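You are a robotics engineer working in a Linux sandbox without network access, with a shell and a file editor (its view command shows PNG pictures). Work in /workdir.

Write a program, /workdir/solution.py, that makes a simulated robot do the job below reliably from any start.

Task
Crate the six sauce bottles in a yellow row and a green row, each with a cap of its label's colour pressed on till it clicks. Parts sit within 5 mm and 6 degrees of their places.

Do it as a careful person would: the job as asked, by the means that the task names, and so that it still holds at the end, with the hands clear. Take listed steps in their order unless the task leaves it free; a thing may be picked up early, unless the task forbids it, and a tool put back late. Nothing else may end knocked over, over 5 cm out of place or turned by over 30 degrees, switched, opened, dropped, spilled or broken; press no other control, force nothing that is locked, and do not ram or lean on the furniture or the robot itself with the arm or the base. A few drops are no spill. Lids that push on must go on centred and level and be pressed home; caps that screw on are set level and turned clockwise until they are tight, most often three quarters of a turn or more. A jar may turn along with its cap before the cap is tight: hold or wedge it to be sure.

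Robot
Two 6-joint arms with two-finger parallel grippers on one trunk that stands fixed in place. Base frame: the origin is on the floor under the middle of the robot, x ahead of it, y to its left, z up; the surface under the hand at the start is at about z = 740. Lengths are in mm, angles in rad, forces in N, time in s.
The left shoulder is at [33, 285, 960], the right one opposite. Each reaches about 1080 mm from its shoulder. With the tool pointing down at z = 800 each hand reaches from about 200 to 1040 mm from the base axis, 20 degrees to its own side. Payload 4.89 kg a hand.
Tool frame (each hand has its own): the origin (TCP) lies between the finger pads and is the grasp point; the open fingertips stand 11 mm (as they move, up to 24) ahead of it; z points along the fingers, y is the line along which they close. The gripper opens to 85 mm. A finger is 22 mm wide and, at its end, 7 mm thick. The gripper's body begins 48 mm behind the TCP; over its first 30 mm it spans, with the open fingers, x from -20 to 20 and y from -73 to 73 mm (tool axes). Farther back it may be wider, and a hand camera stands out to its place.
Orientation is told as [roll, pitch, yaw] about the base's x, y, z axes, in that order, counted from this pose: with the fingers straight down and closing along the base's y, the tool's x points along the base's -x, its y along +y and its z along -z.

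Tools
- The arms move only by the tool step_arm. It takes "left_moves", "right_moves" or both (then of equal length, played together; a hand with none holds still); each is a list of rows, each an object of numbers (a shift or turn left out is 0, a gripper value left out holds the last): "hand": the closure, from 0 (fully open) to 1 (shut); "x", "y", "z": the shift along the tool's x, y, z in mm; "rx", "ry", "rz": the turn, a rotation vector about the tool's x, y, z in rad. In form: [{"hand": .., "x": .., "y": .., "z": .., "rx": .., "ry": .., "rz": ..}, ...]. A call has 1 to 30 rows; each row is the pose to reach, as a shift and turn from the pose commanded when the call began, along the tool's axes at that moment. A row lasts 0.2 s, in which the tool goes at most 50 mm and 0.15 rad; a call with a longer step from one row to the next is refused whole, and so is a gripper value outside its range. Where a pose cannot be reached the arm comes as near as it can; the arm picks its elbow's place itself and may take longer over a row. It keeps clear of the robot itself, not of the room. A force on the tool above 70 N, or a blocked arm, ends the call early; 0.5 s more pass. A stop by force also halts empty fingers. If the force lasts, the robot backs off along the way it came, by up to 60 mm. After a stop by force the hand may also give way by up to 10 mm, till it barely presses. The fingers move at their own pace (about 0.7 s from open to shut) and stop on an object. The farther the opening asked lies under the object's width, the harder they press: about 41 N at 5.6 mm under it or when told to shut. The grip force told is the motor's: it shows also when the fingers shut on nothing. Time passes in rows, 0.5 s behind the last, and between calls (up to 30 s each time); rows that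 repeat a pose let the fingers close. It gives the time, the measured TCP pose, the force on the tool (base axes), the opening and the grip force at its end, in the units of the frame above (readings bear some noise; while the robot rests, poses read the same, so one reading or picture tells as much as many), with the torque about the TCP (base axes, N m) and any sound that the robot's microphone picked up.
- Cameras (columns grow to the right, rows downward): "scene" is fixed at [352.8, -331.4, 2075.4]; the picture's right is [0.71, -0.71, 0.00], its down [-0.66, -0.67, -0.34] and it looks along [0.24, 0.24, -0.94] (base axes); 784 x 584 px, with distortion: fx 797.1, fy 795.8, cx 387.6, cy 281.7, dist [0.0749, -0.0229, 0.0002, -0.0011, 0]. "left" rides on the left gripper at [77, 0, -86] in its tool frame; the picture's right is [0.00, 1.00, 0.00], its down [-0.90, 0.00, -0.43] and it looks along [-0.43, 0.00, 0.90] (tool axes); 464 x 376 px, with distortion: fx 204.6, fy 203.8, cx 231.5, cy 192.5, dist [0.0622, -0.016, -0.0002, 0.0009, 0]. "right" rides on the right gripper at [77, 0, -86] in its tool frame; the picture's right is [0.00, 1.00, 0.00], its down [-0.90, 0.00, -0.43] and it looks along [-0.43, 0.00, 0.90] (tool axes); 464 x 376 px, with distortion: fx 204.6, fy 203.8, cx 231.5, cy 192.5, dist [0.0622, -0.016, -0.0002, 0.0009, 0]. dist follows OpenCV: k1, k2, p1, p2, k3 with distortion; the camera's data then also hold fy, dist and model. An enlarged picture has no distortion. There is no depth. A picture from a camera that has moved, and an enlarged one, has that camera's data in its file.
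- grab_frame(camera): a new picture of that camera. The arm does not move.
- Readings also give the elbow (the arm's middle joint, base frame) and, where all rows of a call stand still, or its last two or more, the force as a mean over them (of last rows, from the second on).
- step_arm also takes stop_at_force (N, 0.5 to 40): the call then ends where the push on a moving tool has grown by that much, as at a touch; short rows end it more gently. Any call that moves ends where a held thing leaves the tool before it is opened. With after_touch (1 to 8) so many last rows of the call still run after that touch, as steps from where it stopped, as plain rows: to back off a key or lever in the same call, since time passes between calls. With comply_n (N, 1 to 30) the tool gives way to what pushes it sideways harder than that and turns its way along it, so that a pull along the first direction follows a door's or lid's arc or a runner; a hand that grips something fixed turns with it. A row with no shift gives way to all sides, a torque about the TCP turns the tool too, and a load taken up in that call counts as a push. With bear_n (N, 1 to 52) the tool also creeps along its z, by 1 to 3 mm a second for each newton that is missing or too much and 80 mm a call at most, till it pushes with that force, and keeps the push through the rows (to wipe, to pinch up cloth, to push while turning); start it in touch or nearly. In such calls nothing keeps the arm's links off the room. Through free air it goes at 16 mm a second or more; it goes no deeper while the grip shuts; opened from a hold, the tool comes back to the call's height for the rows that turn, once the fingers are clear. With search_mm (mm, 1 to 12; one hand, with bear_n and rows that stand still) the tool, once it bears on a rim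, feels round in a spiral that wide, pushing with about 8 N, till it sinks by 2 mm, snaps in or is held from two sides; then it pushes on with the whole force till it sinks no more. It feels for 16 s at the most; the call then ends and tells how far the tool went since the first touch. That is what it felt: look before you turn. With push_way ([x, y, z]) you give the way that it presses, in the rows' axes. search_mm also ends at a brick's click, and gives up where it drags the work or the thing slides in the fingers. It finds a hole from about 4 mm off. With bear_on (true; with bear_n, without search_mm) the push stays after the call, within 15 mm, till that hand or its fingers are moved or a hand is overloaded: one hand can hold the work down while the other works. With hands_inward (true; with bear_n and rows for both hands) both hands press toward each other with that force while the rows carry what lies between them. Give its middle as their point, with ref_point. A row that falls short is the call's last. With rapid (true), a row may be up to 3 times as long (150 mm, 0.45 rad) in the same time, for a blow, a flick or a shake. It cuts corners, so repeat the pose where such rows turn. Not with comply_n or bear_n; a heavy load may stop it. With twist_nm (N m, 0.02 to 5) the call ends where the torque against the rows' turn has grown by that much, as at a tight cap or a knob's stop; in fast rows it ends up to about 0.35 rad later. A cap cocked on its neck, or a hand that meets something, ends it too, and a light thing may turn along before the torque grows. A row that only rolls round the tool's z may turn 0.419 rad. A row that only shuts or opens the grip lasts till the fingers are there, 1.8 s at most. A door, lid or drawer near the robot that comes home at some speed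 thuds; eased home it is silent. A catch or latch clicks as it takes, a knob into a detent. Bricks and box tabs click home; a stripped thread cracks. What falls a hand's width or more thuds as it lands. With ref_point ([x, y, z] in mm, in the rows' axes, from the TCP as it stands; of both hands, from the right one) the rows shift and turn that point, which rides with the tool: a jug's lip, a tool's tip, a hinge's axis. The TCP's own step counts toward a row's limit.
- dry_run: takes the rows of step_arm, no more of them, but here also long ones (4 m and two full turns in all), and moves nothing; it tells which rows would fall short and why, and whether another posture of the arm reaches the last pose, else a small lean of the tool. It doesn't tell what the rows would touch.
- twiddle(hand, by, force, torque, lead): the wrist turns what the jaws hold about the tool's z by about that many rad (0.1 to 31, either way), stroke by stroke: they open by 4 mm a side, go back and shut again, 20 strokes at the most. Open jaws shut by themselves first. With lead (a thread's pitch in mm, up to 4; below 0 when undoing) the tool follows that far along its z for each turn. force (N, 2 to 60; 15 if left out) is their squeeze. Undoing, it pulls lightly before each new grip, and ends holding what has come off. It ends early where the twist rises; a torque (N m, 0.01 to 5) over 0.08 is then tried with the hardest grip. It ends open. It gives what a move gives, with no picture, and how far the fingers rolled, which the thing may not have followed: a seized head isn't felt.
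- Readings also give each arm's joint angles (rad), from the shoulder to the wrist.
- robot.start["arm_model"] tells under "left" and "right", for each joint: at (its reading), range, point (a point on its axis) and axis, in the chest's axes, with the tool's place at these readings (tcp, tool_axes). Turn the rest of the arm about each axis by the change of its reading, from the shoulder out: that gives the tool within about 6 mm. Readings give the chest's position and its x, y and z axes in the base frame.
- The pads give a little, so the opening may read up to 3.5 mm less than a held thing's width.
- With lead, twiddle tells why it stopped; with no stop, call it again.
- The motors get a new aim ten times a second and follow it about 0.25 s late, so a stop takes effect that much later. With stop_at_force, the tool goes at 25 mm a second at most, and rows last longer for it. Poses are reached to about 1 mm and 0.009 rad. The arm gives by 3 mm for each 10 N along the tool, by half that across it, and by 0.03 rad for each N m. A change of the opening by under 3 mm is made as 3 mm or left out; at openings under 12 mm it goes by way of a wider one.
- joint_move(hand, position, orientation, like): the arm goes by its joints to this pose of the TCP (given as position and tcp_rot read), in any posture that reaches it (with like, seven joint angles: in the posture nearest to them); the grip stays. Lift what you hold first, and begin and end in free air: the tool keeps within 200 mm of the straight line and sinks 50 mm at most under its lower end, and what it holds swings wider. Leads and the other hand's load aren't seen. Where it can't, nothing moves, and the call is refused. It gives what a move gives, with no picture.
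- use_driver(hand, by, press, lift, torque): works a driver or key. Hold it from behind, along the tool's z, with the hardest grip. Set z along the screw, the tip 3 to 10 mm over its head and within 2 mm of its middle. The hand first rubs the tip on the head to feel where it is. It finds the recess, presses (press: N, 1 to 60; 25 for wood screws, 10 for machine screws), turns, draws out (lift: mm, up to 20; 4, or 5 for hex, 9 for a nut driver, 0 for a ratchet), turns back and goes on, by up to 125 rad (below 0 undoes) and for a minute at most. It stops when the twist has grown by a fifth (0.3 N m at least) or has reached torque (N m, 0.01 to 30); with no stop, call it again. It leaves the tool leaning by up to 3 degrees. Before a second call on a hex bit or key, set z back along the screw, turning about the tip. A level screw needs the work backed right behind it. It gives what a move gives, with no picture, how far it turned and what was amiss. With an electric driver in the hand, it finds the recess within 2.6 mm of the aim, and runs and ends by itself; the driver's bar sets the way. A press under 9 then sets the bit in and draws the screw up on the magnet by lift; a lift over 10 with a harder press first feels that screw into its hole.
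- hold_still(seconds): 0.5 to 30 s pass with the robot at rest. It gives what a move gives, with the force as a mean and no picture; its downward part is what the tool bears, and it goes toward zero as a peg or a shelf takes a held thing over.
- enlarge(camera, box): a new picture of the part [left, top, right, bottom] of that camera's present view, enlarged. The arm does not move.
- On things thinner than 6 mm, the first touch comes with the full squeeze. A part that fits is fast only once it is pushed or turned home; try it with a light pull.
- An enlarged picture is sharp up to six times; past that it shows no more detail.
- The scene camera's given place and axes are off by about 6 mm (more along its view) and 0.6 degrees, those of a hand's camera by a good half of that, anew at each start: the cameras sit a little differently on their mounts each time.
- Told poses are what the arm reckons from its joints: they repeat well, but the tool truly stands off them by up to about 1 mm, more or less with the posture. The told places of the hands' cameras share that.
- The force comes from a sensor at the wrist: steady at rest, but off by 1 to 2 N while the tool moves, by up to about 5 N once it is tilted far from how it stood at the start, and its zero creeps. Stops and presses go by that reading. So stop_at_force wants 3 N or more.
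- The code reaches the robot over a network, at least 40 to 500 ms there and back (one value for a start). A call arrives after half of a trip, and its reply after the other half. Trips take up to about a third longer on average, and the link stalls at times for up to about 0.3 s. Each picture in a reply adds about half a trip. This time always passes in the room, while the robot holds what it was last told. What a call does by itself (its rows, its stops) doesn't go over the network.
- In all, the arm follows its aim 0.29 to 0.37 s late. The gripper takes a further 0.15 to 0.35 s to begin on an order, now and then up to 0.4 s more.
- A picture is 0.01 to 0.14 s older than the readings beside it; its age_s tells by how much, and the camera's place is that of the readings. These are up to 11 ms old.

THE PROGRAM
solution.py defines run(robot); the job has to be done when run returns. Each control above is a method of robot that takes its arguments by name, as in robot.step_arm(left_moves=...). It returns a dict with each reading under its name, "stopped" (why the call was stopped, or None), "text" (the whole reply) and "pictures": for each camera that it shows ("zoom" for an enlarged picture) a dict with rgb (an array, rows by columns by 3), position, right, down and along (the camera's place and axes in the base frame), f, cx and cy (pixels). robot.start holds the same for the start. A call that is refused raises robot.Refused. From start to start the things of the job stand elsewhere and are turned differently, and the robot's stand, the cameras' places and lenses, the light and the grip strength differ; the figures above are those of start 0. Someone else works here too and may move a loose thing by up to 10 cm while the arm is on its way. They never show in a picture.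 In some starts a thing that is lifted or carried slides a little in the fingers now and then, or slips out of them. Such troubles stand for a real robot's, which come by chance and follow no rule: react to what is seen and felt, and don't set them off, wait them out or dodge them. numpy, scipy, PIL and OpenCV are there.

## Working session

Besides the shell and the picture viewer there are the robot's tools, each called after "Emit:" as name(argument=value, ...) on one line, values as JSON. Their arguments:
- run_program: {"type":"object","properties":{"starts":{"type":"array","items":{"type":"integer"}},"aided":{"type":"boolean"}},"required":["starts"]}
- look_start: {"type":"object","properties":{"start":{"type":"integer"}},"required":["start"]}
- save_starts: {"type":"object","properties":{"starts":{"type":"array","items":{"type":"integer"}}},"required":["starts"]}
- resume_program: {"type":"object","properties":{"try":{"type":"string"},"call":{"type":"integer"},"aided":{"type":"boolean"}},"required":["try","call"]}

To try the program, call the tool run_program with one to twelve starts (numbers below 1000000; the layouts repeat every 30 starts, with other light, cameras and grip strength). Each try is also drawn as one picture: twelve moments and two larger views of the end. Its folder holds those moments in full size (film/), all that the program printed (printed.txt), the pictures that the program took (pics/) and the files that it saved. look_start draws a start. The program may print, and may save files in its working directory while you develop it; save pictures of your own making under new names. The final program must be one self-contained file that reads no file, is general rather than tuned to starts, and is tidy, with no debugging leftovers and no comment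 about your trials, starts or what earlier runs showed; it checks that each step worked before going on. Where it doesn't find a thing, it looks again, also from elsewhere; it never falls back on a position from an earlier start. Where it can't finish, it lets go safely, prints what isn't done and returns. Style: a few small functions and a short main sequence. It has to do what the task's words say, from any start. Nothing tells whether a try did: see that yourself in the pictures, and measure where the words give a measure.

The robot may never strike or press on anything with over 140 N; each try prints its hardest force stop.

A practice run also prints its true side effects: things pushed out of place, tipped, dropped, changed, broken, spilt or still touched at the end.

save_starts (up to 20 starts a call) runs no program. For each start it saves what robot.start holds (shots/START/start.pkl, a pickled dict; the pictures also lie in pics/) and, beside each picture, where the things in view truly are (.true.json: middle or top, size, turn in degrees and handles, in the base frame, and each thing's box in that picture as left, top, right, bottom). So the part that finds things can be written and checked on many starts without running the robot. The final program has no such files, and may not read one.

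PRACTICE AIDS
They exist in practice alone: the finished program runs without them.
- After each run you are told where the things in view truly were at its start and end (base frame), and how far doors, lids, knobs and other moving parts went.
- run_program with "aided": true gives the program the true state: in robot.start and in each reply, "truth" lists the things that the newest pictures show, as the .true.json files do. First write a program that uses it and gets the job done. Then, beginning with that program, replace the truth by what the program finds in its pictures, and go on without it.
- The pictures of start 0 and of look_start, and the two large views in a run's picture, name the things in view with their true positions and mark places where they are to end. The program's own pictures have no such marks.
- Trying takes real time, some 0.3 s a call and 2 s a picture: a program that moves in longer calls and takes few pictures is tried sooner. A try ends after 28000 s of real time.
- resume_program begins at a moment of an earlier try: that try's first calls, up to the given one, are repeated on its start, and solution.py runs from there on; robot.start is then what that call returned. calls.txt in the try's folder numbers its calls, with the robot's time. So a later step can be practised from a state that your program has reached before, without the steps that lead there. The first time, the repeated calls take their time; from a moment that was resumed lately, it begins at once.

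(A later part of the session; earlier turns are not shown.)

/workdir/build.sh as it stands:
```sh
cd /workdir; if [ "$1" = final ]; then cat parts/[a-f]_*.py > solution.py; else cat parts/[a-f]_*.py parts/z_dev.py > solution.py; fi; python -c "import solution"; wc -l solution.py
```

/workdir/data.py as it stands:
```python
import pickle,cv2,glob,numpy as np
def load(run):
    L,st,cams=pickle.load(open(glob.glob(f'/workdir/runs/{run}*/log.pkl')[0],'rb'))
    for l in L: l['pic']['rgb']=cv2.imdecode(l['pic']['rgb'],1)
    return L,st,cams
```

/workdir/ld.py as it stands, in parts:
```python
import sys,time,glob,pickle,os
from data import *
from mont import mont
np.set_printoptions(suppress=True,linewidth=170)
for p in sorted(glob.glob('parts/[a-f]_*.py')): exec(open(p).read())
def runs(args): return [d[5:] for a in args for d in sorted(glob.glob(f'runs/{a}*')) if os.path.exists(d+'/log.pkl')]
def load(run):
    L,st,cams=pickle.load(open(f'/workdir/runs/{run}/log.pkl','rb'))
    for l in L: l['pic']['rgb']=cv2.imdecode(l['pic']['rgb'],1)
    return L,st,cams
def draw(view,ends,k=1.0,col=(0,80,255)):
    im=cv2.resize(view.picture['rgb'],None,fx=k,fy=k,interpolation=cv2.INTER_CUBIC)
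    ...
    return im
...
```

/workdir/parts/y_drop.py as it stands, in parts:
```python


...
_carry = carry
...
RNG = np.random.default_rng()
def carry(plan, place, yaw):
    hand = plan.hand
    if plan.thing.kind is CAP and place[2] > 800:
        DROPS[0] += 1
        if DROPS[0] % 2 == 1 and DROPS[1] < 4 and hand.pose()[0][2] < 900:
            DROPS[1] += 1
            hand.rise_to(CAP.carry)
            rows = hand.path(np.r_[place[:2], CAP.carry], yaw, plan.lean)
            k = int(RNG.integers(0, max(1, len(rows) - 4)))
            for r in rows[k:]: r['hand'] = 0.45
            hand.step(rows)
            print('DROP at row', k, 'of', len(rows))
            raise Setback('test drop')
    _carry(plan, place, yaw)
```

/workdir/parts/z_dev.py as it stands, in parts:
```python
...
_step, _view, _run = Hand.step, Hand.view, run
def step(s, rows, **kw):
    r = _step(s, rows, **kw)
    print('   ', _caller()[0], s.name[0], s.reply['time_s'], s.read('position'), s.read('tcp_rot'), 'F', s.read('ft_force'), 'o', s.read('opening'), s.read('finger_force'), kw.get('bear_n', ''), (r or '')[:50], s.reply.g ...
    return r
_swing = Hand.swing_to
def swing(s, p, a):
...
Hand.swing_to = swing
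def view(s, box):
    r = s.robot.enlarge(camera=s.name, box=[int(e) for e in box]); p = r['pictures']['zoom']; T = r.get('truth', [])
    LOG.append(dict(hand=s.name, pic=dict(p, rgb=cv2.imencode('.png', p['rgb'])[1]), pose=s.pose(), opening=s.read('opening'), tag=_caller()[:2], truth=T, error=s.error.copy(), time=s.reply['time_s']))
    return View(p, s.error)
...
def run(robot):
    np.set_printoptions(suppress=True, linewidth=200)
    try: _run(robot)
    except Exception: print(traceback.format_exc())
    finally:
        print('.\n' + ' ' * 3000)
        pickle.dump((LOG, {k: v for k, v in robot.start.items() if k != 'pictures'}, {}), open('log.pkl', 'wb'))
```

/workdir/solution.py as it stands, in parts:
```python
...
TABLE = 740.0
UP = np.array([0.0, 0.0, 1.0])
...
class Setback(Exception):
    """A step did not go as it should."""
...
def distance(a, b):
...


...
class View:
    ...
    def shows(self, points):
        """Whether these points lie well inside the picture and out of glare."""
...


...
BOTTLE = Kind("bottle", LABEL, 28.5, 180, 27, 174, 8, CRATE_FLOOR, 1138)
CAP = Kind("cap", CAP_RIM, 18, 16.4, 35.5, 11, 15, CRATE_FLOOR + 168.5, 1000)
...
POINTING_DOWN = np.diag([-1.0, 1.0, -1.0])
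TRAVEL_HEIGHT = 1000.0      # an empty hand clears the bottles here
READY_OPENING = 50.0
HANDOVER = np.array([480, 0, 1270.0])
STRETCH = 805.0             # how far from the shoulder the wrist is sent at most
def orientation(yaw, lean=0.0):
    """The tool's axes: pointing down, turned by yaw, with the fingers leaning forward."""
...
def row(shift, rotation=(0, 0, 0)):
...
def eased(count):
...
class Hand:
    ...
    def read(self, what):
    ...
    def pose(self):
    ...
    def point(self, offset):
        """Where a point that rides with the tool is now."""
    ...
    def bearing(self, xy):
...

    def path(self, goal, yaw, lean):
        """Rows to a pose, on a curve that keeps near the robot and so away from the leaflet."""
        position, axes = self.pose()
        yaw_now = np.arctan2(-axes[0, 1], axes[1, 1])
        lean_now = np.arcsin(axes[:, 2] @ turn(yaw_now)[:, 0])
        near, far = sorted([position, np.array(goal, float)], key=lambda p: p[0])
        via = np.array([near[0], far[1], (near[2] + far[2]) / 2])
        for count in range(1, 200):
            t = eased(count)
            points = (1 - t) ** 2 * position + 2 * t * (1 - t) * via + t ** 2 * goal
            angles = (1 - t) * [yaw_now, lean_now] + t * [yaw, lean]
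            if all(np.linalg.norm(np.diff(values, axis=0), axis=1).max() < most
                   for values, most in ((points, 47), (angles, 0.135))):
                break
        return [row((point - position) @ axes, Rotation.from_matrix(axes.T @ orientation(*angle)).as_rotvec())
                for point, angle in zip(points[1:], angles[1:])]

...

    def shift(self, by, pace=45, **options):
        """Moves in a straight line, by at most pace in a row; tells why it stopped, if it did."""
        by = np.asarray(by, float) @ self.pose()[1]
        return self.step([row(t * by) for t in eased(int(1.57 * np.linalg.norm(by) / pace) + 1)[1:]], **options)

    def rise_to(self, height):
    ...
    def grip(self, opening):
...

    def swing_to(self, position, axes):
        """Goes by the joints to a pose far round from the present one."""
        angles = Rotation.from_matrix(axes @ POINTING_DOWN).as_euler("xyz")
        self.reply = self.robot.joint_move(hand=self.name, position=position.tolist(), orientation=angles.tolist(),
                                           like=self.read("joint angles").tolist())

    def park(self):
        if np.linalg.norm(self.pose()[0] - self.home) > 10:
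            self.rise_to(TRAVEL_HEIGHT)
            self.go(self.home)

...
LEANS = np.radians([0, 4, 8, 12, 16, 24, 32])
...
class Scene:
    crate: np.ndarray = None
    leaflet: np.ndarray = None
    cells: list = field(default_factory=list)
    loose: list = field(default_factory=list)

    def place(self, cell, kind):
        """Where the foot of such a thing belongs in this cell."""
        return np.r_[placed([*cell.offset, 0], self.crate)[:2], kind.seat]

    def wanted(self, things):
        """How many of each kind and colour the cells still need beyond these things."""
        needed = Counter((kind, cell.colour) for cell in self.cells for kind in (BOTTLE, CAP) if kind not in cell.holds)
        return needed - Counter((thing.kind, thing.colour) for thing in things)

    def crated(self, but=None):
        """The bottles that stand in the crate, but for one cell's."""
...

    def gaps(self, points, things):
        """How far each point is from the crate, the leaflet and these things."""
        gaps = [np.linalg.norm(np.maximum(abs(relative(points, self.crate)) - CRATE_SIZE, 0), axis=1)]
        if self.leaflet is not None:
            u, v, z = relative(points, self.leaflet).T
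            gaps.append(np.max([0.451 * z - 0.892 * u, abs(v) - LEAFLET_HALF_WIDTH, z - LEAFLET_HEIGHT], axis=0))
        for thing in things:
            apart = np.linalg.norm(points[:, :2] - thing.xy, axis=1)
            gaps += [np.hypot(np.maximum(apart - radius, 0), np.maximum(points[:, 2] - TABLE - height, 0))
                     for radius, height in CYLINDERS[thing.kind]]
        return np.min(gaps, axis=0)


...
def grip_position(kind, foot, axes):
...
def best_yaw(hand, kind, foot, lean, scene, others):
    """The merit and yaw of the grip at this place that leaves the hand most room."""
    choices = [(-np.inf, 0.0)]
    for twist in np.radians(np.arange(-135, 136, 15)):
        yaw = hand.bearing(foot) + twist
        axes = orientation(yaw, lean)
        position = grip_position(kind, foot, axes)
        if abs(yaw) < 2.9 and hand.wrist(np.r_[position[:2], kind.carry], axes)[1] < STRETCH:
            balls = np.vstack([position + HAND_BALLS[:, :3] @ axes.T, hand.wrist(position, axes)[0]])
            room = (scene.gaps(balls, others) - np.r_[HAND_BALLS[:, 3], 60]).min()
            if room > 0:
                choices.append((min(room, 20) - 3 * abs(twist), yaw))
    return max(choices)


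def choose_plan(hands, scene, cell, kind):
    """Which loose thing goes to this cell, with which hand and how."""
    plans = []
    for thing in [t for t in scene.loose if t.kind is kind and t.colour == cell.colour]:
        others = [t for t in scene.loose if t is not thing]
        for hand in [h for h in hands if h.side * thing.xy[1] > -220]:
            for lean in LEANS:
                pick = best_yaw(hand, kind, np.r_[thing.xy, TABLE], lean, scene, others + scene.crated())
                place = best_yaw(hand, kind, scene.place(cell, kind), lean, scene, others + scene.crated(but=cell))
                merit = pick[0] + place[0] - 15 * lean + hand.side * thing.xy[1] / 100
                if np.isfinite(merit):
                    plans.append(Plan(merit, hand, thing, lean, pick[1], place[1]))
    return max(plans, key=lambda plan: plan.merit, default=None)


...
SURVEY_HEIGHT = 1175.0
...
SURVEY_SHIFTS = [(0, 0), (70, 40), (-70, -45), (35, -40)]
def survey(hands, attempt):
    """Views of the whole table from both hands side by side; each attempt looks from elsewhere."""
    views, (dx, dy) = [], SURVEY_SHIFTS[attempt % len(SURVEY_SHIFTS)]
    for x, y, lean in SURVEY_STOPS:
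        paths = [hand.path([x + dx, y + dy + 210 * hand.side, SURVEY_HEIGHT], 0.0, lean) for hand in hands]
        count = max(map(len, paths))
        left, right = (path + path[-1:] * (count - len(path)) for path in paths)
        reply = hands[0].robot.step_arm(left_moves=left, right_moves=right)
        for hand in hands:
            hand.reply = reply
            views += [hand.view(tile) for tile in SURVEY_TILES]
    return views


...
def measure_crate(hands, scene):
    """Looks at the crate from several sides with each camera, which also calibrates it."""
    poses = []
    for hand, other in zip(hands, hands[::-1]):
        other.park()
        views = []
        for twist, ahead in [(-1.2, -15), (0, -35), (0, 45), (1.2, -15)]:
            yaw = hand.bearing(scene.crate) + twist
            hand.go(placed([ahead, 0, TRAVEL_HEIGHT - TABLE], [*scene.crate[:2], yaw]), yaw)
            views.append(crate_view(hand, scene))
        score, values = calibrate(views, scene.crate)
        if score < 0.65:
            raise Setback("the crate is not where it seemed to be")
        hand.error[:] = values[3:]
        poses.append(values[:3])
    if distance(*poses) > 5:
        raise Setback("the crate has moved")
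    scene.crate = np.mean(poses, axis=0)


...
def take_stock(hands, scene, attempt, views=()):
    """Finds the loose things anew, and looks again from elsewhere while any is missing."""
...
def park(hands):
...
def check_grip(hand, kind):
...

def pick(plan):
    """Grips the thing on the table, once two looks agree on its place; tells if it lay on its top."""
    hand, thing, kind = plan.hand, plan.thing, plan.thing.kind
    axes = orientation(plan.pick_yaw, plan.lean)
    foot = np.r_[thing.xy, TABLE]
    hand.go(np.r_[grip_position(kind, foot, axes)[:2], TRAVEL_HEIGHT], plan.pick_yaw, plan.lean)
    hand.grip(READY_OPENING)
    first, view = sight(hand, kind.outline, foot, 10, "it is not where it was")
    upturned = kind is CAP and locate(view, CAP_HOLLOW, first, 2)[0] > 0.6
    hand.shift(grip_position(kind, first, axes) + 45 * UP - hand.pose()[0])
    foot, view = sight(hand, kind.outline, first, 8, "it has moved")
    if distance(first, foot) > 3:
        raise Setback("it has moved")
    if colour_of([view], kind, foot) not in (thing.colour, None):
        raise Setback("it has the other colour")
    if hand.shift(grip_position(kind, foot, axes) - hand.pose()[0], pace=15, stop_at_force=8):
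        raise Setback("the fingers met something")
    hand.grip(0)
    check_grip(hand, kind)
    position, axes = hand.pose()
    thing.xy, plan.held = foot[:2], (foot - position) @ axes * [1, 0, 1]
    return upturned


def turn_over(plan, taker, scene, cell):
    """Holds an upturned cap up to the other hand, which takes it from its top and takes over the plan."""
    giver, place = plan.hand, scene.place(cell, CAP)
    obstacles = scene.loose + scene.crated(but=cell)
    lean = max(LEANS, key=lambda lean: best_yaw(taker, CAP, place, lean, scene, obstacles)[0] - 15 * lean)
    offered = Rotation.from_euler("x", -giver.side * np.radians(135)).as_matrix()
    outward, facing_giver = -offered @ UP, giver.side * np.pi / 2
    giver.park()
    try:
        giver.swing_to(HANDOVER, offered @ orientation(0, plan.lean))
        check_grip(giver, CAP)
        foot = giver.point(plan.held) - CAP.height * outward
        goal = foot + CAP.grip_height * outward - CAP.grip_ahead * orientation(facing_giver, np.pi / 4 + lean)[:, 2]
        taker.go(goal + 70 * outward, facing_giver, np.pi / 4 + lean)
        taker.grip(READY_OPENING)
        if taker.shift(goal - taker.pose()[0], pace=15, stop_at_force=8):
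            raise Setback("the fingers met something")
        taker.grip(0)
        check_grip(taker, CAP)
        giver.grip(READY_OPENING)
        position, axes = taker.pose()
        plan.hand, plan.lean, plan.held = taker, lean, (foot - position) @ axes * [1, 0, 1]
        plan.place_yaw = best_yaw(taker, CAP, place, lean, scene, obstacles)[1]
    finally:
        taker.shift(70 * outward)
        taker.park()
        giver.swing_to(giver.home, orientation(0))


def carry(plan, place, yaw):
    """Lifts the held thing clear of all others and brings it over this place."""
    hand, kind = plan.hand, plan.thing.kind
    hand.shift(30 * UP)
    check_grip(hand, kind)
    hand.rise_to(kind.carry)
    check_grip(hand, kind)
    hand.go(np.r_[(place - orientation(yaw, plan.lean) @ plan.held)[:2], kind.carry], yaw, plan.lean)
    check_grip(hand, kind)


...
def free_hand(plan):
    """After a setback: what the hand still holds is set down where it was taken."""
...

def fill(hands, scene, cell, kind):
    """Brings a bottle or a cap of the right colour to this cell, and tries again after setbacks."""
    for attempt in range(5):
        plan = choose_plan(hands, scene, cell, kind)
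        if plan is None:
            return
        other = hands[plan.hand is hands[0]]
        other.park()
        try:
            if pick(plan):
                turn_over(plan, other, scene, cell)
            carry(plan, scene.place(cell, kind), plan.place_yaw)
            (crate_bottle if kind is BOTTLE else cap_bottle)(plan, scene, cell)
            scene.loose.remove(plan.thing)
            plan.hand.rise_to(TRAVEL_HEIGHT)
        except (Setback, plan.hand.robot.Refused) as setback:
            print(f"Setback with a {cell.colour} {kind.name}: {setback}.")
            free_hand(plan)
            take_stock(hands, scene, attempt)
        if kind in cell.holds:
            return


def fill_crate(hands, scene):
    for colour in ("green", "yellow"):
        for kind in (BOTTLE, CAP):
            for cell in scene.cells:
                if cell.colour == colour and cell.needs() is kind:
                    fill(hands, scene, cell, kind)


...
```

```bash
cd /workdir && python - <<'EOF'
import re
def sub(path, old, new):
    s=open(path).read(); assert s.count(old)==1,(path,old,s.count(old)); open(path,'w').write(s.replace(old,new))
def between(path, a, b, new):
    s=open(path).read(); i=s.index(a); j=s.index(b,i); open(path,'w').write(s[:i]+new+s[j:])
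B,C,D,E,F=['parts/'+n+'.py' for n in('b_view','c_fit','d_survey','e_hand','f_job')]
between(E,'    def path(self, goal, yaw, lean):','    def shift(','''    def path(self, goal, goal_axes):
        """Rows to a pose, on a curve that keeps near the robot and so away from the leaflet."""
        position, axes = self.pose()
        first, last = Rotation.from_matrix([axes @ POINTING_DOWN, goal_axes @ POINTING_DOWN]).as_rotvec()
        near, far = sorted([position, np.array(goal, float)], key=lambda p: p[0])
        via = np.array([near[0], far[1], (near[2] + far[2]) / 2])
        for count in range(1, 200):
            t = eased(count)
            points = (1 - t) ** 2 * position + 2 * t * (1 - t) * via + t ** 2 * goal
            turns = (1 - t) * first + t * last
            if all(np.linalg.norm(np.diff(values, axis=0), axis=1).max() < most
                   for values, most in ((points, 47), (turns, 0.135))):
                break
        turns = Rotation.from_matrix(axes.T @ Rotation.from_rotvec(turns).as_matrix() @ POINTING_DOWN)
        return list(map(row, (points - position) @ axes, turns.as_rotvec()))[1:]

    def go(self, goal, axes=POINTING_DOWN):
        for _ in range(4):
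            rows = self.path(goal, axes)
            if self.step(rows if len(rows) <= 30 else rows[:20]) or len(rows) <= 30:
                break
        if np.linalg.norm(self.pose()[0] - goal) > 8:
            raise Setback(f"the {self.name} hand did not get where it was sent")

''')
between(E,'    def swing_to(','    def park(','')
sub(E,'HANDOVER = np.array([480, 0, 1270.0])','HANDOVER = np.array([520, 0, 1200.0])')
sub(E,'''    loose: list = field(default_factory=list)
''','''    loose: list = field(default_factory=list)
    setbacks: list = field(default_factory=list)    # where the things lay that gave trouble
''')
sub(E,'''        others = [t for t in scene.loose if t is not thing]
        for hand in [h for h in hands if h.side * thing.xy[1] > -220]:
''','''        others = [t for t in scene.loose if t is not thing]
        setbacks = sum(distance(thing.xy, xy) < 25 for xy in scene.setbacks)
        for hand in [h for h in hands if h.side * thing.xy[1] > -220 and setbacks < 3]:
''')
sub(F,'hand.path([x + dx, y + dy + 210 * hand.side, SURVEY_HEIGHT], 0.0, lean)','hand.path([x + dx, y + dy + 210 * hand.side, SURVEY_HEIGHT], orientation(0, lean))')
sub(F,'[*scene.crate[:2], yaw]), yaw)','[*scene.crate[:2], yaw]), orientation(yaw))')
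sub(F,'TRAVEL_HEIGHT], plan.pick_yaw, plan.lean)','TRAVEL_HEIGHT], axes)')
sub(F,'''    hand, kind = plan.hand, plan.thing.kind
    hand.shift(30 * UP)''','''    hand, kind, axes = plan.hand, plan.thing.kind, orientation(yaw, plan.lean)
    hand.shift(30 * UP)''')
sub(F,'hand.go(np.r_[(place - orientation(yaw, plan.lean) @ plan.held)[:2], kind.carry], yaw, plan.lean)','hand.go(np.r_[(place - axes @ plan.held)[:2], kind.carry], axes)')
sub(F,'''    if hand.shift(grip_position(kind, foot, axes) - hand.pose()[0], pace=15, stop_at_force=8):
        raise Setback("the fingers met something")
    hand.grip(0)
    check_grip(hand, kind)
    position, axes = hand.pose()
    thing.xy, plan.held = foot[:2], (foot - position) @ axes * [1, 0, 1]
''','''    thing.xy, plan.held = foot[:2], close_on(hand, kind, foot, grip_position(kind, foot, axes))
''')
sub(F,'''def pick(plan):''','''def close_on(hand, kind, foot, position):
    """Moves gently to this position and grips; gives the thing's foot in the tool's frame."""
    if hand.shift(position - hand.pose()[0], pace=15, stop_at_force=8):
        raise Setback("the fingers met something")
    hand.grip(0)
    check_grip(hand, kind)
    position, axes = hand.pose()
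    return (foot - position) @ axes * [1, 0, 1]


def pick(plan):''')
between(F,'def turn_over(','def carry(','''def turn_over(plan, taker, scene, cell):
    """Holds an upturned cap out level for the other hand, which grips it from its top and goes on."""
    giver, obstacles = plan.hand, scene.loose + scene.crated(but=cell)
    choices = [(*best_yaw(taker, CAP, scene.place(cell, CAP), lean, scene, obstacles), lean) for lean in LEANS]
    _, yaw, lean = max(choices)
    giving = Rotation.from_euler("ZX", giver.side * np.radians([35, -90])).as_matrix()
    taking = Rotation.from_euler("ZY", np.radians([-55 * giver.side, 90])).as_matrix()
    outward, axes = taking @ UP, taking @ orientation(0, lean)
    giver.park()
    giver.go(HANDOVER, giving @ orientation(0, plan.lean))
    check_grip(giver, CAP)
    foot = giver.point(plan.held) - CAP.height * outward
    position = foot + CAP.grip_height * outward - CAP.grip_ahead * axes[:, 2]
    taker.grip(READY_OPENING)
    try:
        taker.go(position + 80 * outward, axes)
        held = close_on(taker, CAP, foot, position)
        giver.grip(READY_OPENING)
        plan.hand, plan.lean, plan.held, plan.place_yaw = taker, lean, held, yaw
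    finally:
        if plan.hand is giver:
            taker.grip(READY_OPENING)
        taker.shift(80 * outward)
        park([taker, giver])


''')
sub(E,'choices.append((min(room, 20) - 3 * abs(twist), yaw))','choices.append((min(room, 20) - 3 * abs(twist) - 7.5 * lean, yaw))')
sub(E,'merit = pick[0] + place[0] - 15 * lean + hand.side','merit = pick[0] + place[0] + hand.side')
between(F,'def fill(hands','def fill_crate(','''def fill(hands, scene, cell, kind):
    """Brings a bottle or a cap of the right colour to this cell, and tries again after setbacks."""
    while kind not in cell.holds and (plan := choose_plan(hands, scene, cell, kind)):
        other = hands[plan.hand is hands[0]]
        other.park()
        try:
            if pick(plan):
                turn_over(plan, other, scene, cell)
            carry(plan, scene.place(cell, kind), plan.place_yaw)
            (crate_bottle if kind is BOTTLE else cap_bottle)(plan, scene, cell)
            scene.loose.remove(plan.thing)
            plan.hand.rise_to(TRAVEL_HEIGHT)
        except (Setback, plan.hand.robot.Refused) as setback:
            print(f"Setback with a {cell.colour} {kind.name}: {setback}.")
            free_hand(plan)
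            scene.setbacks.append(plan.thing.xy)
            if len(scene.setbacks) > 12:
                raise Setback("too much goes wrong") from setback
            take_stock(hands, scene, attempt=sum(distance(plan.thing.xy, xy) < 25 for xy in scene.setbacks) - 1)


''')
sub(E,'''    def gaps(self, points, things):''','''    def setbacks_with(self, thing):
        return sum(distance(thing.xy, xy) < 25 for xy in self.setbacks)

    def gaps(self, points, things):''')
sub(E,'''        setbacks = sum(distance(thing.xy, xy) < 25 for xy in scene.setbacks)
''','')
sub(E,' and setbacks < 3]:',' and scene.setbacks_with(thing) < 3]:')
sub(F,'attempt=sum(distance(plan.thing.xy, xy) < 25 for xy in scene.setbacks) - 1)','attempt=scene.setbacks_with(plan.thing) - 1)')
Z='parts/z_dev.py'
between(Z,'_swing = Hand.swing_to','def view(s','')
sub(Z,"(r or '')[:50]","(r or '')[:150]")
sub(Z,"    try: _run(robot)\n","""    raw = robot.step_arm
    class Logged:
        def __getattr__(s, k): return getattr(robot, k)
        def step_arm(s, **kw):
            r = raw(**kw)
            if r['stopped'] and 'left_moves' in kw and 'right_moves' in kw: print('SURVEY STOP', r['time_s'], r['stopped'])
            return r
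    try: _run(Logged())
""")
sub('parts/y_drop.py','hand.path(np.r_[place[:2], CAP.carry], yaw, plan.lean)','hand.path(np.r_[place[:2], CAP.carry], orientation(yaw, plan.lean))')
EOF
cat > parts/y_flip.py <<'EOF'


# ======== development: lay some caps on their tops first, to practise the turn-over
_fill_crate = fill_crate
FLIPPED = []
def fill_crate(hands, scene):
    if not FLIPPED:
        for thing in sorted([t for t in scene.loose if t.kind is CAP and abs(t.xy[1]) < 200], key=lambda t: abs(t.xy[1]))[:2]:
            FLIPPED.append(thing)
            cell = [c for c in scene.cells if c.colour == thing.colour][0]
            keep = thing.colour; thing.colour = cell.colour = 'x'
            plan = choose_plan(hands, scene, cell, CAP); thing.colour = cell.colour = keep
            other = hands[plan.hand is hands[0]]; other.park()
            pick(plan); turn_over(plan, other, scene, cell)
            plan.pick_yaw = best_yaw(other, CAP, np.r_[thing.xy, TABLE], plan.lean, scene, [t for t in scene.loose if t is not thing])[1]
            free_hand(plan); print('FLIPPED', thing.xy)
    _fill_crate(hands, scene)
EOF
cat parts/[a-f]_*.py parts/y_flip.py parts/z_dev.py > solution.py; python -c "import solution"; python - <<'EOF'
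exec(open('/workdir/ld.py').read())
for side in (1,-1):
    g=Rotation.from_euler("ZX", side * np.radians([35, -90])).as_matrix(); t=Rotation.from_euler("ZY", np.radians([-55 * side, 90])).as_matrix()
    print((g@orientation(0)).T.round(2).tolist(), (t@orientation(0)).T.round(2).tolist(), (t@UP).round(2), (g@orientation(0,.3))[:,2].round(2))
EOF
```

```text
[[-0.82, -0.57, -0.0], [-0.0, 0.0, -1.0], [0.57, -0.82, -0.0]] [[0.0, 0.0, 1.0], [0.82, 0.57, -0.0], [-0.57, 0.82, -0.0]] [ 0.57 -0.82  0.  ] [ 0.79 -0.61 -0.  ]
[[-0.82, 0.57, -0.0], [0.0, 0.0, 1.0], [0.57, 0.82, -0.0]] [[0.0, -0.0, 1.0], [-0.82, 0.57, 0.0], [-0.57, -0.82, -0.0]] [0.57 0.82 0.  ] [ 0.79  0.61 -0.  ]
```

Emit:
run_program(starts=[17,26,5,6], aided=true)

```text
start 17: the program ran to its end; ended at 719 s after 365 calls; force stops 0; side effects: none; picture: runs/015_start17/film.png
truly, at the start (base frame, mm): bottle crate middle [675.0, -4.0, 781.0], turned -87.0 degrees; yellow label sauce bottle middle [800.0, 60.0, 830.0], turned -93.0 degrees; yellow label sauce bottle middle [580.0, -173.0, 830.0], turned 79.0 degrees; yellow label sauce bottle middle [834.0, 346.0, 830.0], turned 110.0 degrees; green label sauce bottle middle [481.0, -31.0, 830.0], turned 162.0 degrees; green label sauce bottle middle [625.0, 392.0, 830.0], turned -125.0 degrees; green label sauce bottle middle [819.0, -265.0, 830.0], turned -93.0 degrees; yellow bottle cap middle [700.0, 221.0, 748.0], turned -5.0 degrees; yellow bottle cap middle [471.0, -129.0, 748.0], turned 63.0 degrees; yellow bottle cap middle [478.0, 92.0, 748.0], turned 102.0 degrees; green bottle cap middle [575.0, 315.0, 748.0], turned 167.0 degrees; green bottle cap middle [479.0, 191.0, 748.0], turned -45.0 degrees; green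 bottle cap middle [541.0, 156.0, 748.0], turned 175.0 degrees
truly, at the end (base frame, mm): bottle crate middle [675.0, -4.0, 781.0], turned -87.0 degrees; yellow label sauce bottle middle [638.0, 61.0, 838.0], turned -115.0 degrees; yellow label sauce bottle middle [643.0, -7.0, 838.0], turned 104.0 degrees; yellow label sauce bottle middle [647.0, -71.0, 838.0], turned 91.0 degrees; green label sauce bottle middle [705.0, 64.0, 838.0], turned 150.0 degrees; green label sauce bottle middle [713.0, -68.0, 838.0], turned -160.0 degrees; green label sauce bottle middle [708.0, -3.0, 838.0], turned -38.0 degrees; yellow bottle cap middle [647.0, -71.0, 923.0], turned -27.0 degrees; yellow bottle cap middle [643.0, -7.0, 923.0], turned -15.0 degrees; yellow bottle cap middle [638.0, 61.0, 923.0], turned 100.0 degrees; green bottle cap middle [713.0, -68.0, 923.0], turned 127.0 degrees; green bottle cap middle [708.0, -3.0, 923.0], turned -64.0 degrees; green bottle cap middle [705.0, 64.0, 923.0], turned 160.0 degrees

start 26: the program ran to its end; ended at 78 s after 48 calls; force stops 0; side effects: none; picture: runs/015_start26/film.png
truly, at the start (base frame, mm): bottle crate middle [630.0, -50.0, 781.0], turned -90.0 degrees; yellow label sauce bottle middle [621.0, 329.0, 830.0], turned -67.0 degrees; yellow label sauce bottle middle [548.0, -246.0, 830.0], turned -64.0 degrees; yellow label sauce bottle middle [717.0, 237.0, 830.0], turned -26.0 degrees; green label sauce bottle middle [802.0, -338.0, 830.0], turned 30.0 degrees; green label sauce bottle middle [764.0, 99.0, 830.0], turned -100.0 degrees; green label sauce bottle middle [758.0, -83.0, 830.0], turned 145.0 degrees; yellow bottle cap middle [598.0, 182.0, 748.0], turned -86.0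 degrees; yellow bottle cap middle [585.0, 110.0, 748.0], turned -157.0 degrees; yellow bottle cap middle [476.0, 161.0, 748.0], turned -89.0 degrees; green bottle cap middle [472.0, -96.0, 748.0], turned 21.0 degrees; green bottle cap middle [445.0, -167.0, 748.0], turned -66.0 degrees; green bottle cap middle [347.0, -43.0, 748.0], turned 5.0 degrees; leaflet middle [915.0, -70.0, 873.0], turned -91.0 degrees
truly, at the end (base frame, mm): bottle crate middle [630.0, -50.0, 781.0], turned -90.0 degrees; yellow label sauce bottle middle [621.0, 329.0, 830.0], turned -67.0 degrees; yellow label sauce bottle middle [548.0, -246.0, 830.0], turned -64.0 degrees; yellow label sauce bottle middle [717.0, 237.0, 830.0], turned -26.0 degrees; green label sauce bottle middle [802.0, -338.0, 830.0], turned 30.0 degrees; green label sauce bottle middle [764.0, 99.0, 830.0], turned -100.0 degrees; green label sauce bottle middle [758.0, -83.0, 830.0], turned 145.0 degrees; yellow bottle cap middle [598.0, 182.0, 748.0], turned -86.0 degrees; yellow bottle cap middle [585.0, 110.0, 748.0], turned -157.0 degrees; yellow bottle cap middle [476.0, 161.0, 748.0], turned -89.0 degrees; green bottle cap middle [472.0, -96.0, 748.0], turned 21.0 degrees; green bottle cap middle [445.0, -167.0, 748.0], turned -66.0 degrees; green bottle cap middle [210.0, 69.0, 748.0], turned 111.0 degrees

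start 5: the program ran to its end; ended at 695 s after 365 calls; force stops 0; side effects: none; picture: runs/015_start5/film.png
truly, at the start (base frame, mm): bottle crate middle [732.0, -2.0, 781.0], turned 107.0 degrees; yellow label sauce bottle middle [645.0, 209.0, 830.0], turned -117.0 degrees; yellow label sauce bottle middle [665.0, -365.0, 830.0], turned -38.0 degrees; yellow label sauce bottle middle [748.0, 264.0, 830.0], turned 20.0 degrees; green label sauce bottle middle [565.0, -32.0, 830.0], turned 177.0 degrees; green label sauce bottle middle [647.0, 418.0, 830.0], turned 118.0 degrees; green label sauce bottle middle [526.0, -164.0, 830.0], turned -48.0 degrees; yellow bottle cap middle [460.0, 20.0, 748.0], turned -74.0 degrees; yellow bottle cap middle [618.0, 293.0, 748.0], turned -111.0 degrees; yellow bottle cap middle [690.0, -278.0, 748.0], turned -104.0 degrees; green bottle cap middle [518.0, 105.0, 748.0], turned -171.0 degrees; green bottle cap middle [526.0, -327.0, 748.0], turned -96.0 degrees; green bottle cap middle [427.0, 195.0, 748.0], turned 9.0 degrees
truly, at the end (base frame, mm): bottle crate middle [732.0, -2.0, 781.0], turned 107.0 degrees; yellow label sauce bottle middle [681.0, 53.0, 838.0], turned -127.0 degrees; yellow label sauce bottle middle [719.0, -75.0, 838.0], turned -16.0 degrees; yellow label sauce bottle middle [701.0, -10.0, 838.0], turned -2.0 degrees; green label sauce bottle middle [744.0, 72.0, 838.0], turned 179.0 degrees; green label sauce bottle middle [763.0, 9.0, 838.0], turned 88.0 degrees; green label sauce bottle middle [783.0, -56.0, 838.0], turned -51.0 degrees; yellow bottle cap middle [681.0, 53.0, 923.0], turned -39.0 degrees; yellow bottle cap middle [719.0, -75.0, 923.0],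 turned -120.0 degrees; yellow bottle cap middle [701.0, -10.0, 923.0], turned -54.0 degrees; green bottle cap middle [763.0, 9.0, 923.0], turned -143.0 degrees; green bottle cap middle [744.0, 72.0, 923.0], turned -40.0 degrees; green bottle cap middle [783.0, -56.0, 923.0], turned 7.0 degrees

start 6: the program ran to its end; ended at 734 s after 366 calls; force stops 0; side effects: none; picture: runs/015_start6/film.png
truly, at the start (base frame, mm): bottle crate middle [692.0, 56.0, 781.0], turned -23.0 degrees; yellow label sauce bottle middle [471.0, 150.0, 830.0], turned -94.0 degrees; yellow label sauce bottle middle [773.0, -312.0, 830.0], turned 107.0 degrees; yellow label sauce bottle middle [632.0, 264.0, 830.0], turned -47.0 degrees; green label sauce bottle middle [438.0, -167.0, 830.0], turned 24.0 degrees; green label sauce bottle middle [727.0, 339.0, 830.0], turned -99.0 degrees; green label sauce bottle middle [677.0, -120.0, 830.0], turned 178.0 degrees; yellow bottle cap middle [745.0, 237.0, 748.0], turned -131.0 degrees; yellow bottle cap middle [485.0, 269.0, 748.0], turned 8.0 degrees; yellow bottle cap middle [461.0, 33.0, 748.0], turned 5.0 degrees; green bottle cap middle [507.0, -58.0, 748.0], turned 30.0 degrees; green bottle cap middle [666.0, 436.0, 748.0], turned -152.0 degrees; green bottle cap middle [695.0, -258.0, 748.0], turned -28.0 degrees; leaflet middle [963.0, -5.0, 873.0], turned -89.0 degrees
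truly, at the end (base frame, mm): bottle crate middle [692.0, 56.0, 781.0], turned -23.0 degrees; yellow label sauce bottle middle [619.0, 53.0, 838.0], turned -124.0 degrees; yellow label sauce bottle middle [738.0, -1.0, 838.0], turned 134.0 degrees; yellow label sauce bottle middle [679.0, 27.0, 838.0], turned -98.0 degrees; green label sauce bottle middle [704.0, 87.0, 838.0], turned 54.0 degrees; green label sauce bottle middle [765.0, 61.0, 838.0], turned -119.0 degrees; green label sauce bottle middle [644.0, 113.0, 838.0], turned 164.0 degrees; yellow bottle cap middle [619.0, 53.0, 923.0], turned -179.0 degrees; yellow bottle cap middle [738.0, -1.0, 923.0], turned -34.0 degrees; yellow bottle cap middle [679.0, 27.0, 923.0], turned 162.0 degrees; green bottle cap middle [644.0, 113.0, 923.0], turned -148.0 degrees; green bottle cap middle [765.0, 61.0, 923.0], turned 179.0 degrees; green bottle cap middle [704.0, 87.0, 923.0], turned -16.0 degrees
```

```bash
cd /workdir && tail -n +15 runs/015_start26/printed.txt | cut -c1-250; python rep.py 015; grep -m1 -B6 -A26 "turn_over" runs/015_start5/printed.txt | cut -c1-180; grep -h "lower_cap.*stopped" runs/015_*/printed.txt | awk '{print $6,$7}' | tr '\n' ' '
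```

```text
   find_supplies (Counter(), [('gb', 802.0, -338.0), ('gb', 758.0, -84.0), ('yb', 620.0, 330.0), ('gb', 762.0, 100.0), ('yb', 548.0, -248.0), ('yb', 716.0, 238.0), ('yc', 598.0, 184.0), ('yc', 476.0, 162.0), ('gc', 472.0, -94.0), ('gc', 446.0, -166.0
   choose_plan PLAN x cap [346. -42.] -> [663.5  16.7 916.5] right merit 40 lean 0.00 yaws 0.92 0.63
    pick r 57.2 [ 346.5  -41.7 1000.9] [0.002 0.002 0.929] F [ 0.5 -0.7 -0.2] o 85.2 0.1   
    pick r 58.8 [ 346.5  -41.8 1000.9] [0.002 0.002 0.92 ] F [ 0.4 -0.6  0. ] o 50.3 0.0   
   locate #24 0.97 [347.7 -42.9 740. ] true [347.0, -43.0, 748.0] [740.0, 756.0] tilt 0 err [0.7 0.1]
   locate HOLLOW #24 0.23 [346.3 -44.4 740. ] true [347.0, -43.0, 748.0] [740.0, 756.0] tilt 0 err [-0.7 -1.4]
    pick r 61.4 [347.1 -43.3 811.3] [0.002 0.002 0.92 ] F [0.5 0.2 0.2] o 50.0 0.0   
   locate #25 0.99 [347.4 -42.5 740. ] true [347.0, -43.0, 748.0] [740.0, 756.0] tilt 0 err [0.4 0.5]
    close_on r 64.5 [347.7 -42.8 766.3] [0.002 0.002 0.92 ] F [0.4 0.  0.6] o 50.0 0.1   
    close_on r 66.1 [347.7 -42.7 766.5] [0.002 0.002 0.92 ] F [ 0.4 -0.1  0.9] o 35.2 36.6   
    park r 68.7 [347.5 -42.4 999.4] [0.002 0.002 0.92 ] F [ 0.7  0.3 -0.3] o 0.0 29.0  stopped in row 9 (right hand): the held thing left the tool; the commanded pose is now the measured one thud
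    park r 72.9 [ 399.7 -400.3 1150. ] [ 0.    -0.003  0.003] F [0.7 0.  0.1] o 0.0 29.9   
    turn_over r 77.7 [ 521.2   -0.4 1199.6] [ 1.569  0.003 -0.616] F [ 2.1  0.4 -1.5] o 0.0 30.1   
Not finished: it is not in the fingers.
Not done: a cell of the green row has no bottle.
Not done: a cell of the green row has no bottle.
Not done: a cell of the green row has no bottle.
Not done: a cell of the yellow row has no bottle.
Not done: a cell of the yellow row has no bottle.
Not done: a cell of the yellow row has no bottle.
.
                                                                                                                                                                                                                                                          
015_start17 table 0.78/3.0 held 0.58/1.9 neck 0.74/2.0 cap 0.82/2.5 slide -0 tilt 1.6 n6 rate 0.34 rate 0.77 flet 0.38 merit 34 snaps p30,p30,p30,p30,p30,p30 p50:0
015_start26 table 0.97/0.7 rate - rate 0.84 flet 0.32 merit 40 snaps  p50:0
          park r 68.7 [347.5 -42.4 999.4] [0.002 0.002 0.92 ] F [ 0.7  0.3 -0.3] o 0.0 29.0  stopped in row 9 (right hand): the held thing left the tool; th
      Not finished: it is not in the fingers.
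      Not done: a cell of the green row has no bottle.
      Not done: a cell of the green row has no bottle.
      Not done: a cell of the green row has no bottle.
      Not done: a cell of the yellow row has no bottle.
      Not done: a cell of the yellow row has no bottle.
      Not done: a cell of the yellow row has no bottle.
015_start5 table 0.78/1.6 held 0.55/3.2 neck 0.73/1.3 cap 0.86/1.2 slide -0 tilt 2.4 n6 rate 0.41 rate 0.94 flet 0.42 merit 37 snaps p30,p30,p30,p30,p30,p30 p50:0
015_start6 table 0.74/2.0 held 0.64/3.2 neck 0.83/1.9 cap 0.91/1.6 slide -2 tilt 2.1 n6 rate 0.44 rate 0.87 flet 0.44 merit 34 snaps p30,p30,p30,p30,p30,p30 p50:0
    pick l 63.5 [459.6  20.8 811.4] [-0.007  0.001 -0.787] F [ 0.  -0.2  0.2] o 50.5 0.0   
   locate #25 0.93 [460.4  19.4 740. ] true [460.0, 20.0, 748.0] [740.0, 756.0] tilt 0 err [ 0.4 -0.6]
    close_on l 66.3 [461.4  20.  766. ] [-0.007  0.001 -0.787] F [-0.1  0.4  0.4] o 50.5 0.1   
    close_on l 68.6 [461.3  20.  766.1] [-0.007  0.001 -0.787] F [-0.6  0.   0.5] o 35.6 35.3   
    park l 71.3 [460.3  19.4 999.4] [-0.007  0.003 -0.787] F [ 0.3  0.2 -0.1] o 35.6 35.2   
    park l 75.6 [ 400.3  400.  1150.3] [ 0.003  0.002 -0.002] F [ 0.  -0.2 -0.2] o 35.6 35.2   
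    turn_over l 80.4 [ 520.4    0.4 1201.8] [-1.578 -0.002  0.607] F [-1.6 -1.   2. ] o 35.6 35.2   
    turn_over r 82.0 [ 400.7 -400.9 1150. ] [ 0.    -0.005  0.   ] F [-0.3 -0.3 -0.2] o 50.5 0.0   
    turn_over r 87.0 [ 585.4  -93.6 1201.1] [-0.861  1.569 -1.818] F [-5.4 -1.7  2. ] o 50.5 0.0   
    close_on r 91.1 [ 540.7  -28.8 1201.8] [-0.644  1.569 -1.602] F [-5.2 -2.   2.4] o 50.5 0.1   
    close_on r 92.9 [ 540.2  -29.4 1201.9] [-0.683  1.569 -1.641] F [-6.6 -3.5  2.5] o 35.6 35.5   
    turn_over l 94.3 [ 520.5    0.4 1201.8] [-1.578 -0.003  0.611] F [-1.8 -1.   1.9] o 50.5 0.0   
    turn_over r 95.7 [ 585.9  -94.7 1201.4] [-0.829  1.569 -1.785] F [-5.2 -1.4  2. ] o 35.6 35.9   
    park r 100.6 [ 400.7 -399.6 1150.7] [ 0.     0.005 -0.003] F [-0.1 -0.1  0.4] o 34.4 35.5   
    park l 105.5 [ 399.1  399.7 1150.7] [ 0.002 -0.002 -0.004] F [ 0.2 -0.4  0.3] o 50.5 0.1   
    carry r 106.6 [ 400.5 -399.5 1180.9] [ 0.     0.007 -0.004] F [ 0.1 -0.4  0. ] o 34.4 35.8   
    carry r 111.2 [459.9  19.9 999.9] [-0.002  0.     0.833] F [-0.2 -0.6  0.4] o 34.4 35.0   
    free_hand r 113.6 [460.7  19.9 794. ] [-0.002  0.     0.833] F [-1.3 -0.2  0.8] o 34.4 35.8   
    free_hand r 115.8 [460.9  20.1 765.8] [-0.002 -0.002  0.833] F [0.  0.5 1.9] o 34.4 35.7  stopped in row 4 (right hand): the force on the tool changed by as much as was asked; 
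    free_hand r 117.2 [460.9  19.1 765.8] [-0.002  0.     0.833] F [0.5 0.  0.9] o 50.5 0.0   
    free_hand r 119.8 [ 460.3   19.3 1000. ] [-0.002 -0.002  0.833] F [ 0.  -0.5 -0.2] o 50.5 0.1   
FLIPPED [460.40205306  19.42628203]
   choose_plan PLAN x cap [516. 104.] -> [783.2 -54.9 916.5] left merit 40 lean 0.07 yaws -0.61 -0.58
    park r 124.5 [ 400.4 -399.6 1149.9] [ 0.    -0.004  0.007] F [ 0.  -0.1  0.1] o 50.5 0.1   
    pick l 128.1 [515.5 104.9 999.8] [ 0.    -0.07  -0.603] F [-0.1  0.3  0.1] o 50.5 0.0   
    pick l 129.1 [515.4 104.9 999.9] [ 0.    -0.07  -0.603] F [-0.4  0.1  0.3] o 50.5 0.0   
   locate #26 0.93 [518.  105.2 740. ] true [518.0, 105.0, 748.0] [740.0, 756.0] tilt 0 err [-0.   0.2]
   locate HOLLOW #26 0.11 [516.1 104.5 740. ] true [518.0, 105.0, 748.0] [740.0, 756.0] tilt 0 err [-1.9 -0.5]
    pick l 131.4 [517.1 105.2 811.4] [ 0.    -0.07  -0.603] F [-0.1 -0.3  0.5] o 50.5 0.0   
   locate #27 0.99 [518.2 104.5 740. ] true [518.0, 105.0, 748.0] [740.0, 756.0] tilt 0 err [ 0.2 -0.5]
    close_on l 134.2 [517.5 105.7 765.7] [ 0.    -0.07  -0.603] F [-0.3 -0.2  0.8] o 50.5 0.1   
    close_on l 136.4 [517.6 105.6 765.8] [ 0.    -0.07  -0.603] F [-0.1 -0.4  0.7] o 34.7 35.6   
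    park l 139.1 [517.1 105.6 999.8] [ 0.    -0.07  -0.603] F [-0.1 -0.7  0.4] o 34.7 35.4   
943.4] [ 942.6] [ 942.2] [ 943.5] [ 943. ] 948.2] [-0.002 941.7] [ 943.4] [0.003 939.8] [0. 942.7] [ 942.9] [0. 943.1] [0.004 943.2] [ 943.8] [0.004 943.4] [-0.007 943.9] [-0.004 945. ] 942.8] [ 
```

View /workdir/runs/015_start26/film.png

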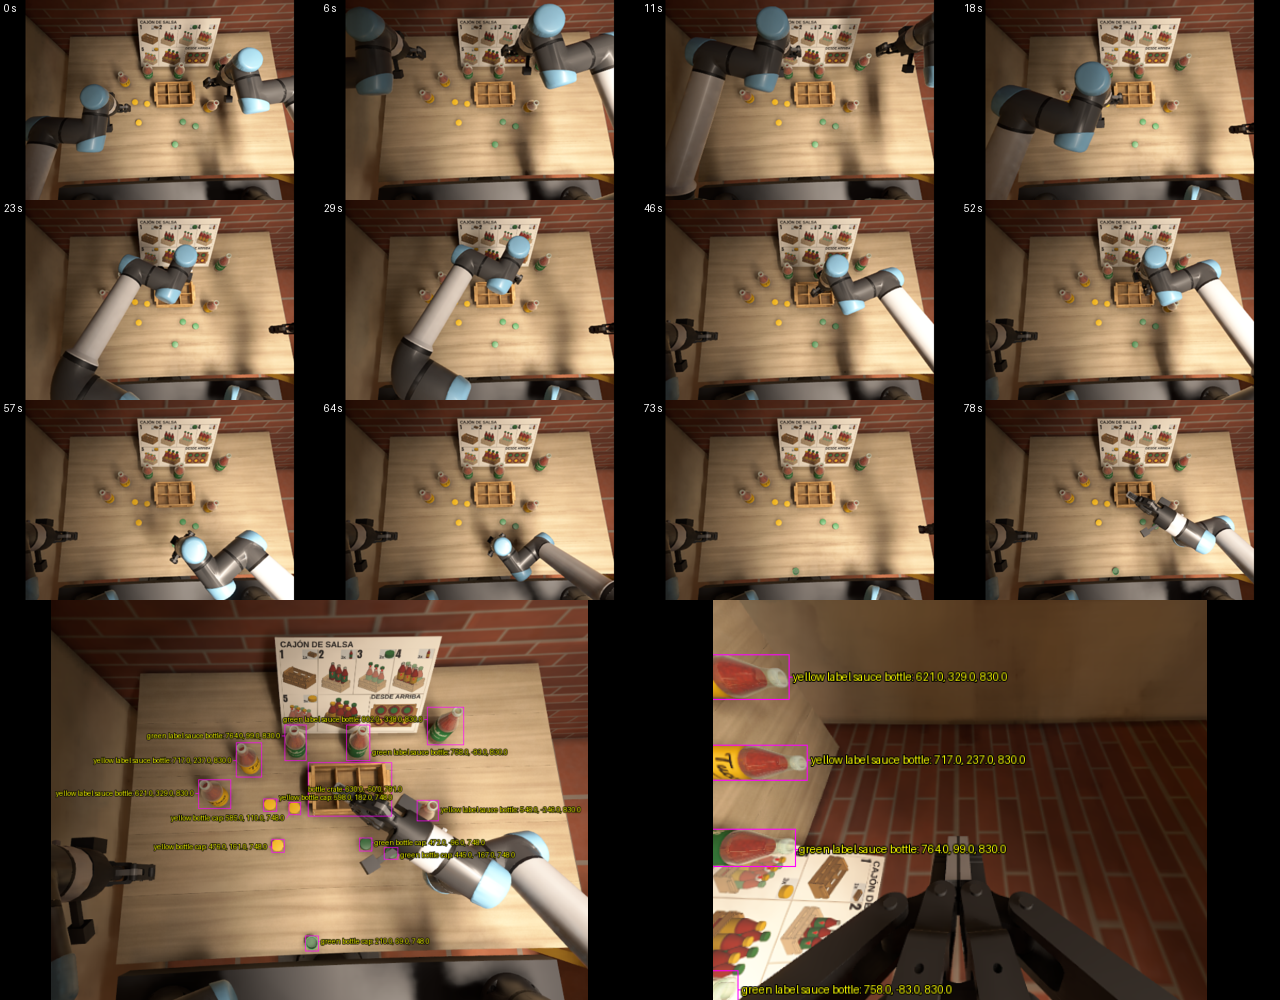

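```bash
cd /workdir && cat > parts/y_probe.py <<'EOF'


def run(robot):
    np.set_printoptions(suppress=True, linewidth=200)
    hands = [Hand(robot, "left"), Hand(robot, "right")]
    park(hands)
    h = hands[0]
    p, A = h.pose()
    for xy in [(190, -100), (190, 0), (190, 100), (190, 250), (190, 450), (250, -150), (250, 0), (250, 250), (250, 420), (320, 420), (300, 600), (700, 600)]:
        out = ''
        for twist in range(-135, 136, 45):
            yaw = h.bearing(xy) + np.radians(twist)
            if abs(yaw) > 2.9: out += '  -  '; continue
            r = Rotation.from_matrix(A.T @ orientation(yaw)).as_rotvec()
            t = robot.dry_run(left_moves=[row((np.array([*xy, z]) - p) @ A, r) for z in (1000, 880, 766)])['text']
            out += ' %4s' % ('ok' if 'short' not in t else 'self' if 'itself' in t or 'robot' in t else 'no')
            if 'short' in t: last = t
        print(xy, out)
    print(last)
    for dx in (-150, -170):
        SURVEY_SHIFTS[0] = (dx, -45)
        views = survey(hands, 0)
        print([(x.read('position'), x.reply['stopped']) for x in hands], [x for x in range(100, 400, 10) if sum(v.shows(np.array([[x, 0, 748.]]))[0] for v in views) >= 2][:1])
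EOF
cat parts/[a-f]_*.py parts/y_probe.py > solution.py
```

```text
(no output)
```

Emit:
run_program(starts=[26], aided=true)

```text
start 26: the program ran to its end; ended at 53 s after 118 calls; force stops 0; side effects: none; picture: runs/016_start26/film.png
truly, at the start (base frame, mm): bottle crate middle [630.0, -50.0, 781.0], turned -90.0 degrees; yellow label sauce bottle middle [621.0, 329.0, 830.0], turned -67.0 degrees; yellow label sauce bottle middle [548.0, -246.0, 830.0], turned -64.0 degrees; yellow label sauce bottle middle [717.0, 237.0, 830.0], turned -26.0 degrees; green label sauce bottle middle [802.0, -338.0, 830.0], turned 30.0 degrees; green label sauce bottle middle [764.0, 99.0, 830.0], turned -100.0 degrees; green label sauce bottle middle [758.0, -83.0, 830.0], turned 145.0 degrees; yellow bottle cap middle [598.0, 182.0, 748.0], turned -86.0 degrees; yellow bottle cap middle [585.0, 110.0, 748.0], turned -157.0 degrees; yellow bottle cap middle [476.0, 161.0, 748.0], turned -89.0 degrees; green bottle cap middle [472.0, -96.0, 748.0], turned 21.0 degrees; green bottle cap middle [445.0, -167.0, 748.0], turned -66.0 degrees; green bottle cap middle [347.0, -43.0, 748.0], turned 5.0 degrees; leaflet middle [915.0, -70.0, 873.0], turned -91.0 degrees
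truly, at the end (base frame, mm): bottle crate middle [630.0, -50.0, 781.0], turned -90.0 degrees; yellow label sauce bottle middle [621.0, 329.0, 830.0], turned -67.0 degrees; yellow label sauce bottle middle [548.0, -246.0, 830.0], turned -64.0 degrees; yellow label sauce bottle middle [717.0, 237.0, 830.0], turned -26.0 degrees; green label sauce bottle middle [802.0, -338.0, 830.0], turned 30.0 degrees; green label sauce bottle middle [764.0, 99.0, 830.0], turned -100.0 degrees; green label sauce bottle middle [758.0, -83.0, 830.0], turned 145.0 degrees; yellow bottle cap middle [598.0, 182.0, 748.0], turned -86.0 degrees; yellow bottle cap middle [585.0, 110.0, 748.0], turned -157.0 degrees; yellow bottle cap middle [476.0, 161.0, 748.0], turned -89.0 degrees; green bottle cap middle [472.0, -96.0, 748.0], turned 21.0 degrees; green bottle cap middle [445.0, -167.0, 748.0], turned -66.0 degrees; green bottle cap middle [347.0, -43.0, 748.0], turned 5.0 degrees
(190, -100)   -   self self self self self self
(190, 0)   -   self self self self self self
(190, 100)   -   self self self self self self
(190, 250)   -   self self self self self self
(190, 450)  self self self self self self self
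(250, -150)   -     ok   ok   ok   ok   ok   ok
(250, 0)   -     ok   ok   ok   ok   ok   ok
(250, 250)   -   self self self self self self
(250, 420)  self self self self self self self
(320, 420)  self self self self self self self
(300, 600)    ok   ok   ok   ok   ok   ok  -  
(700, 600)    ok   ok   ok   ok   ok   ok   ok
left hand would fall short: row 3 (row 3: the arm would meet the robot's body; short by 42.0 mm and 0.0 rad; no clear posture reaches the last pose from here; it does with the tool turned by [0.192, -0.192, 0.0] rad about the base axes)
[(array([ 359.9,   65.5, 1174.1]), None), (array([ 360.6, -356.5, 1174.8]), None)] [140]
[(array([ 339.5,   65.1, 1174.7]), None), (array([ 339.9, -355. , 1174.8]), None)] [120]
```

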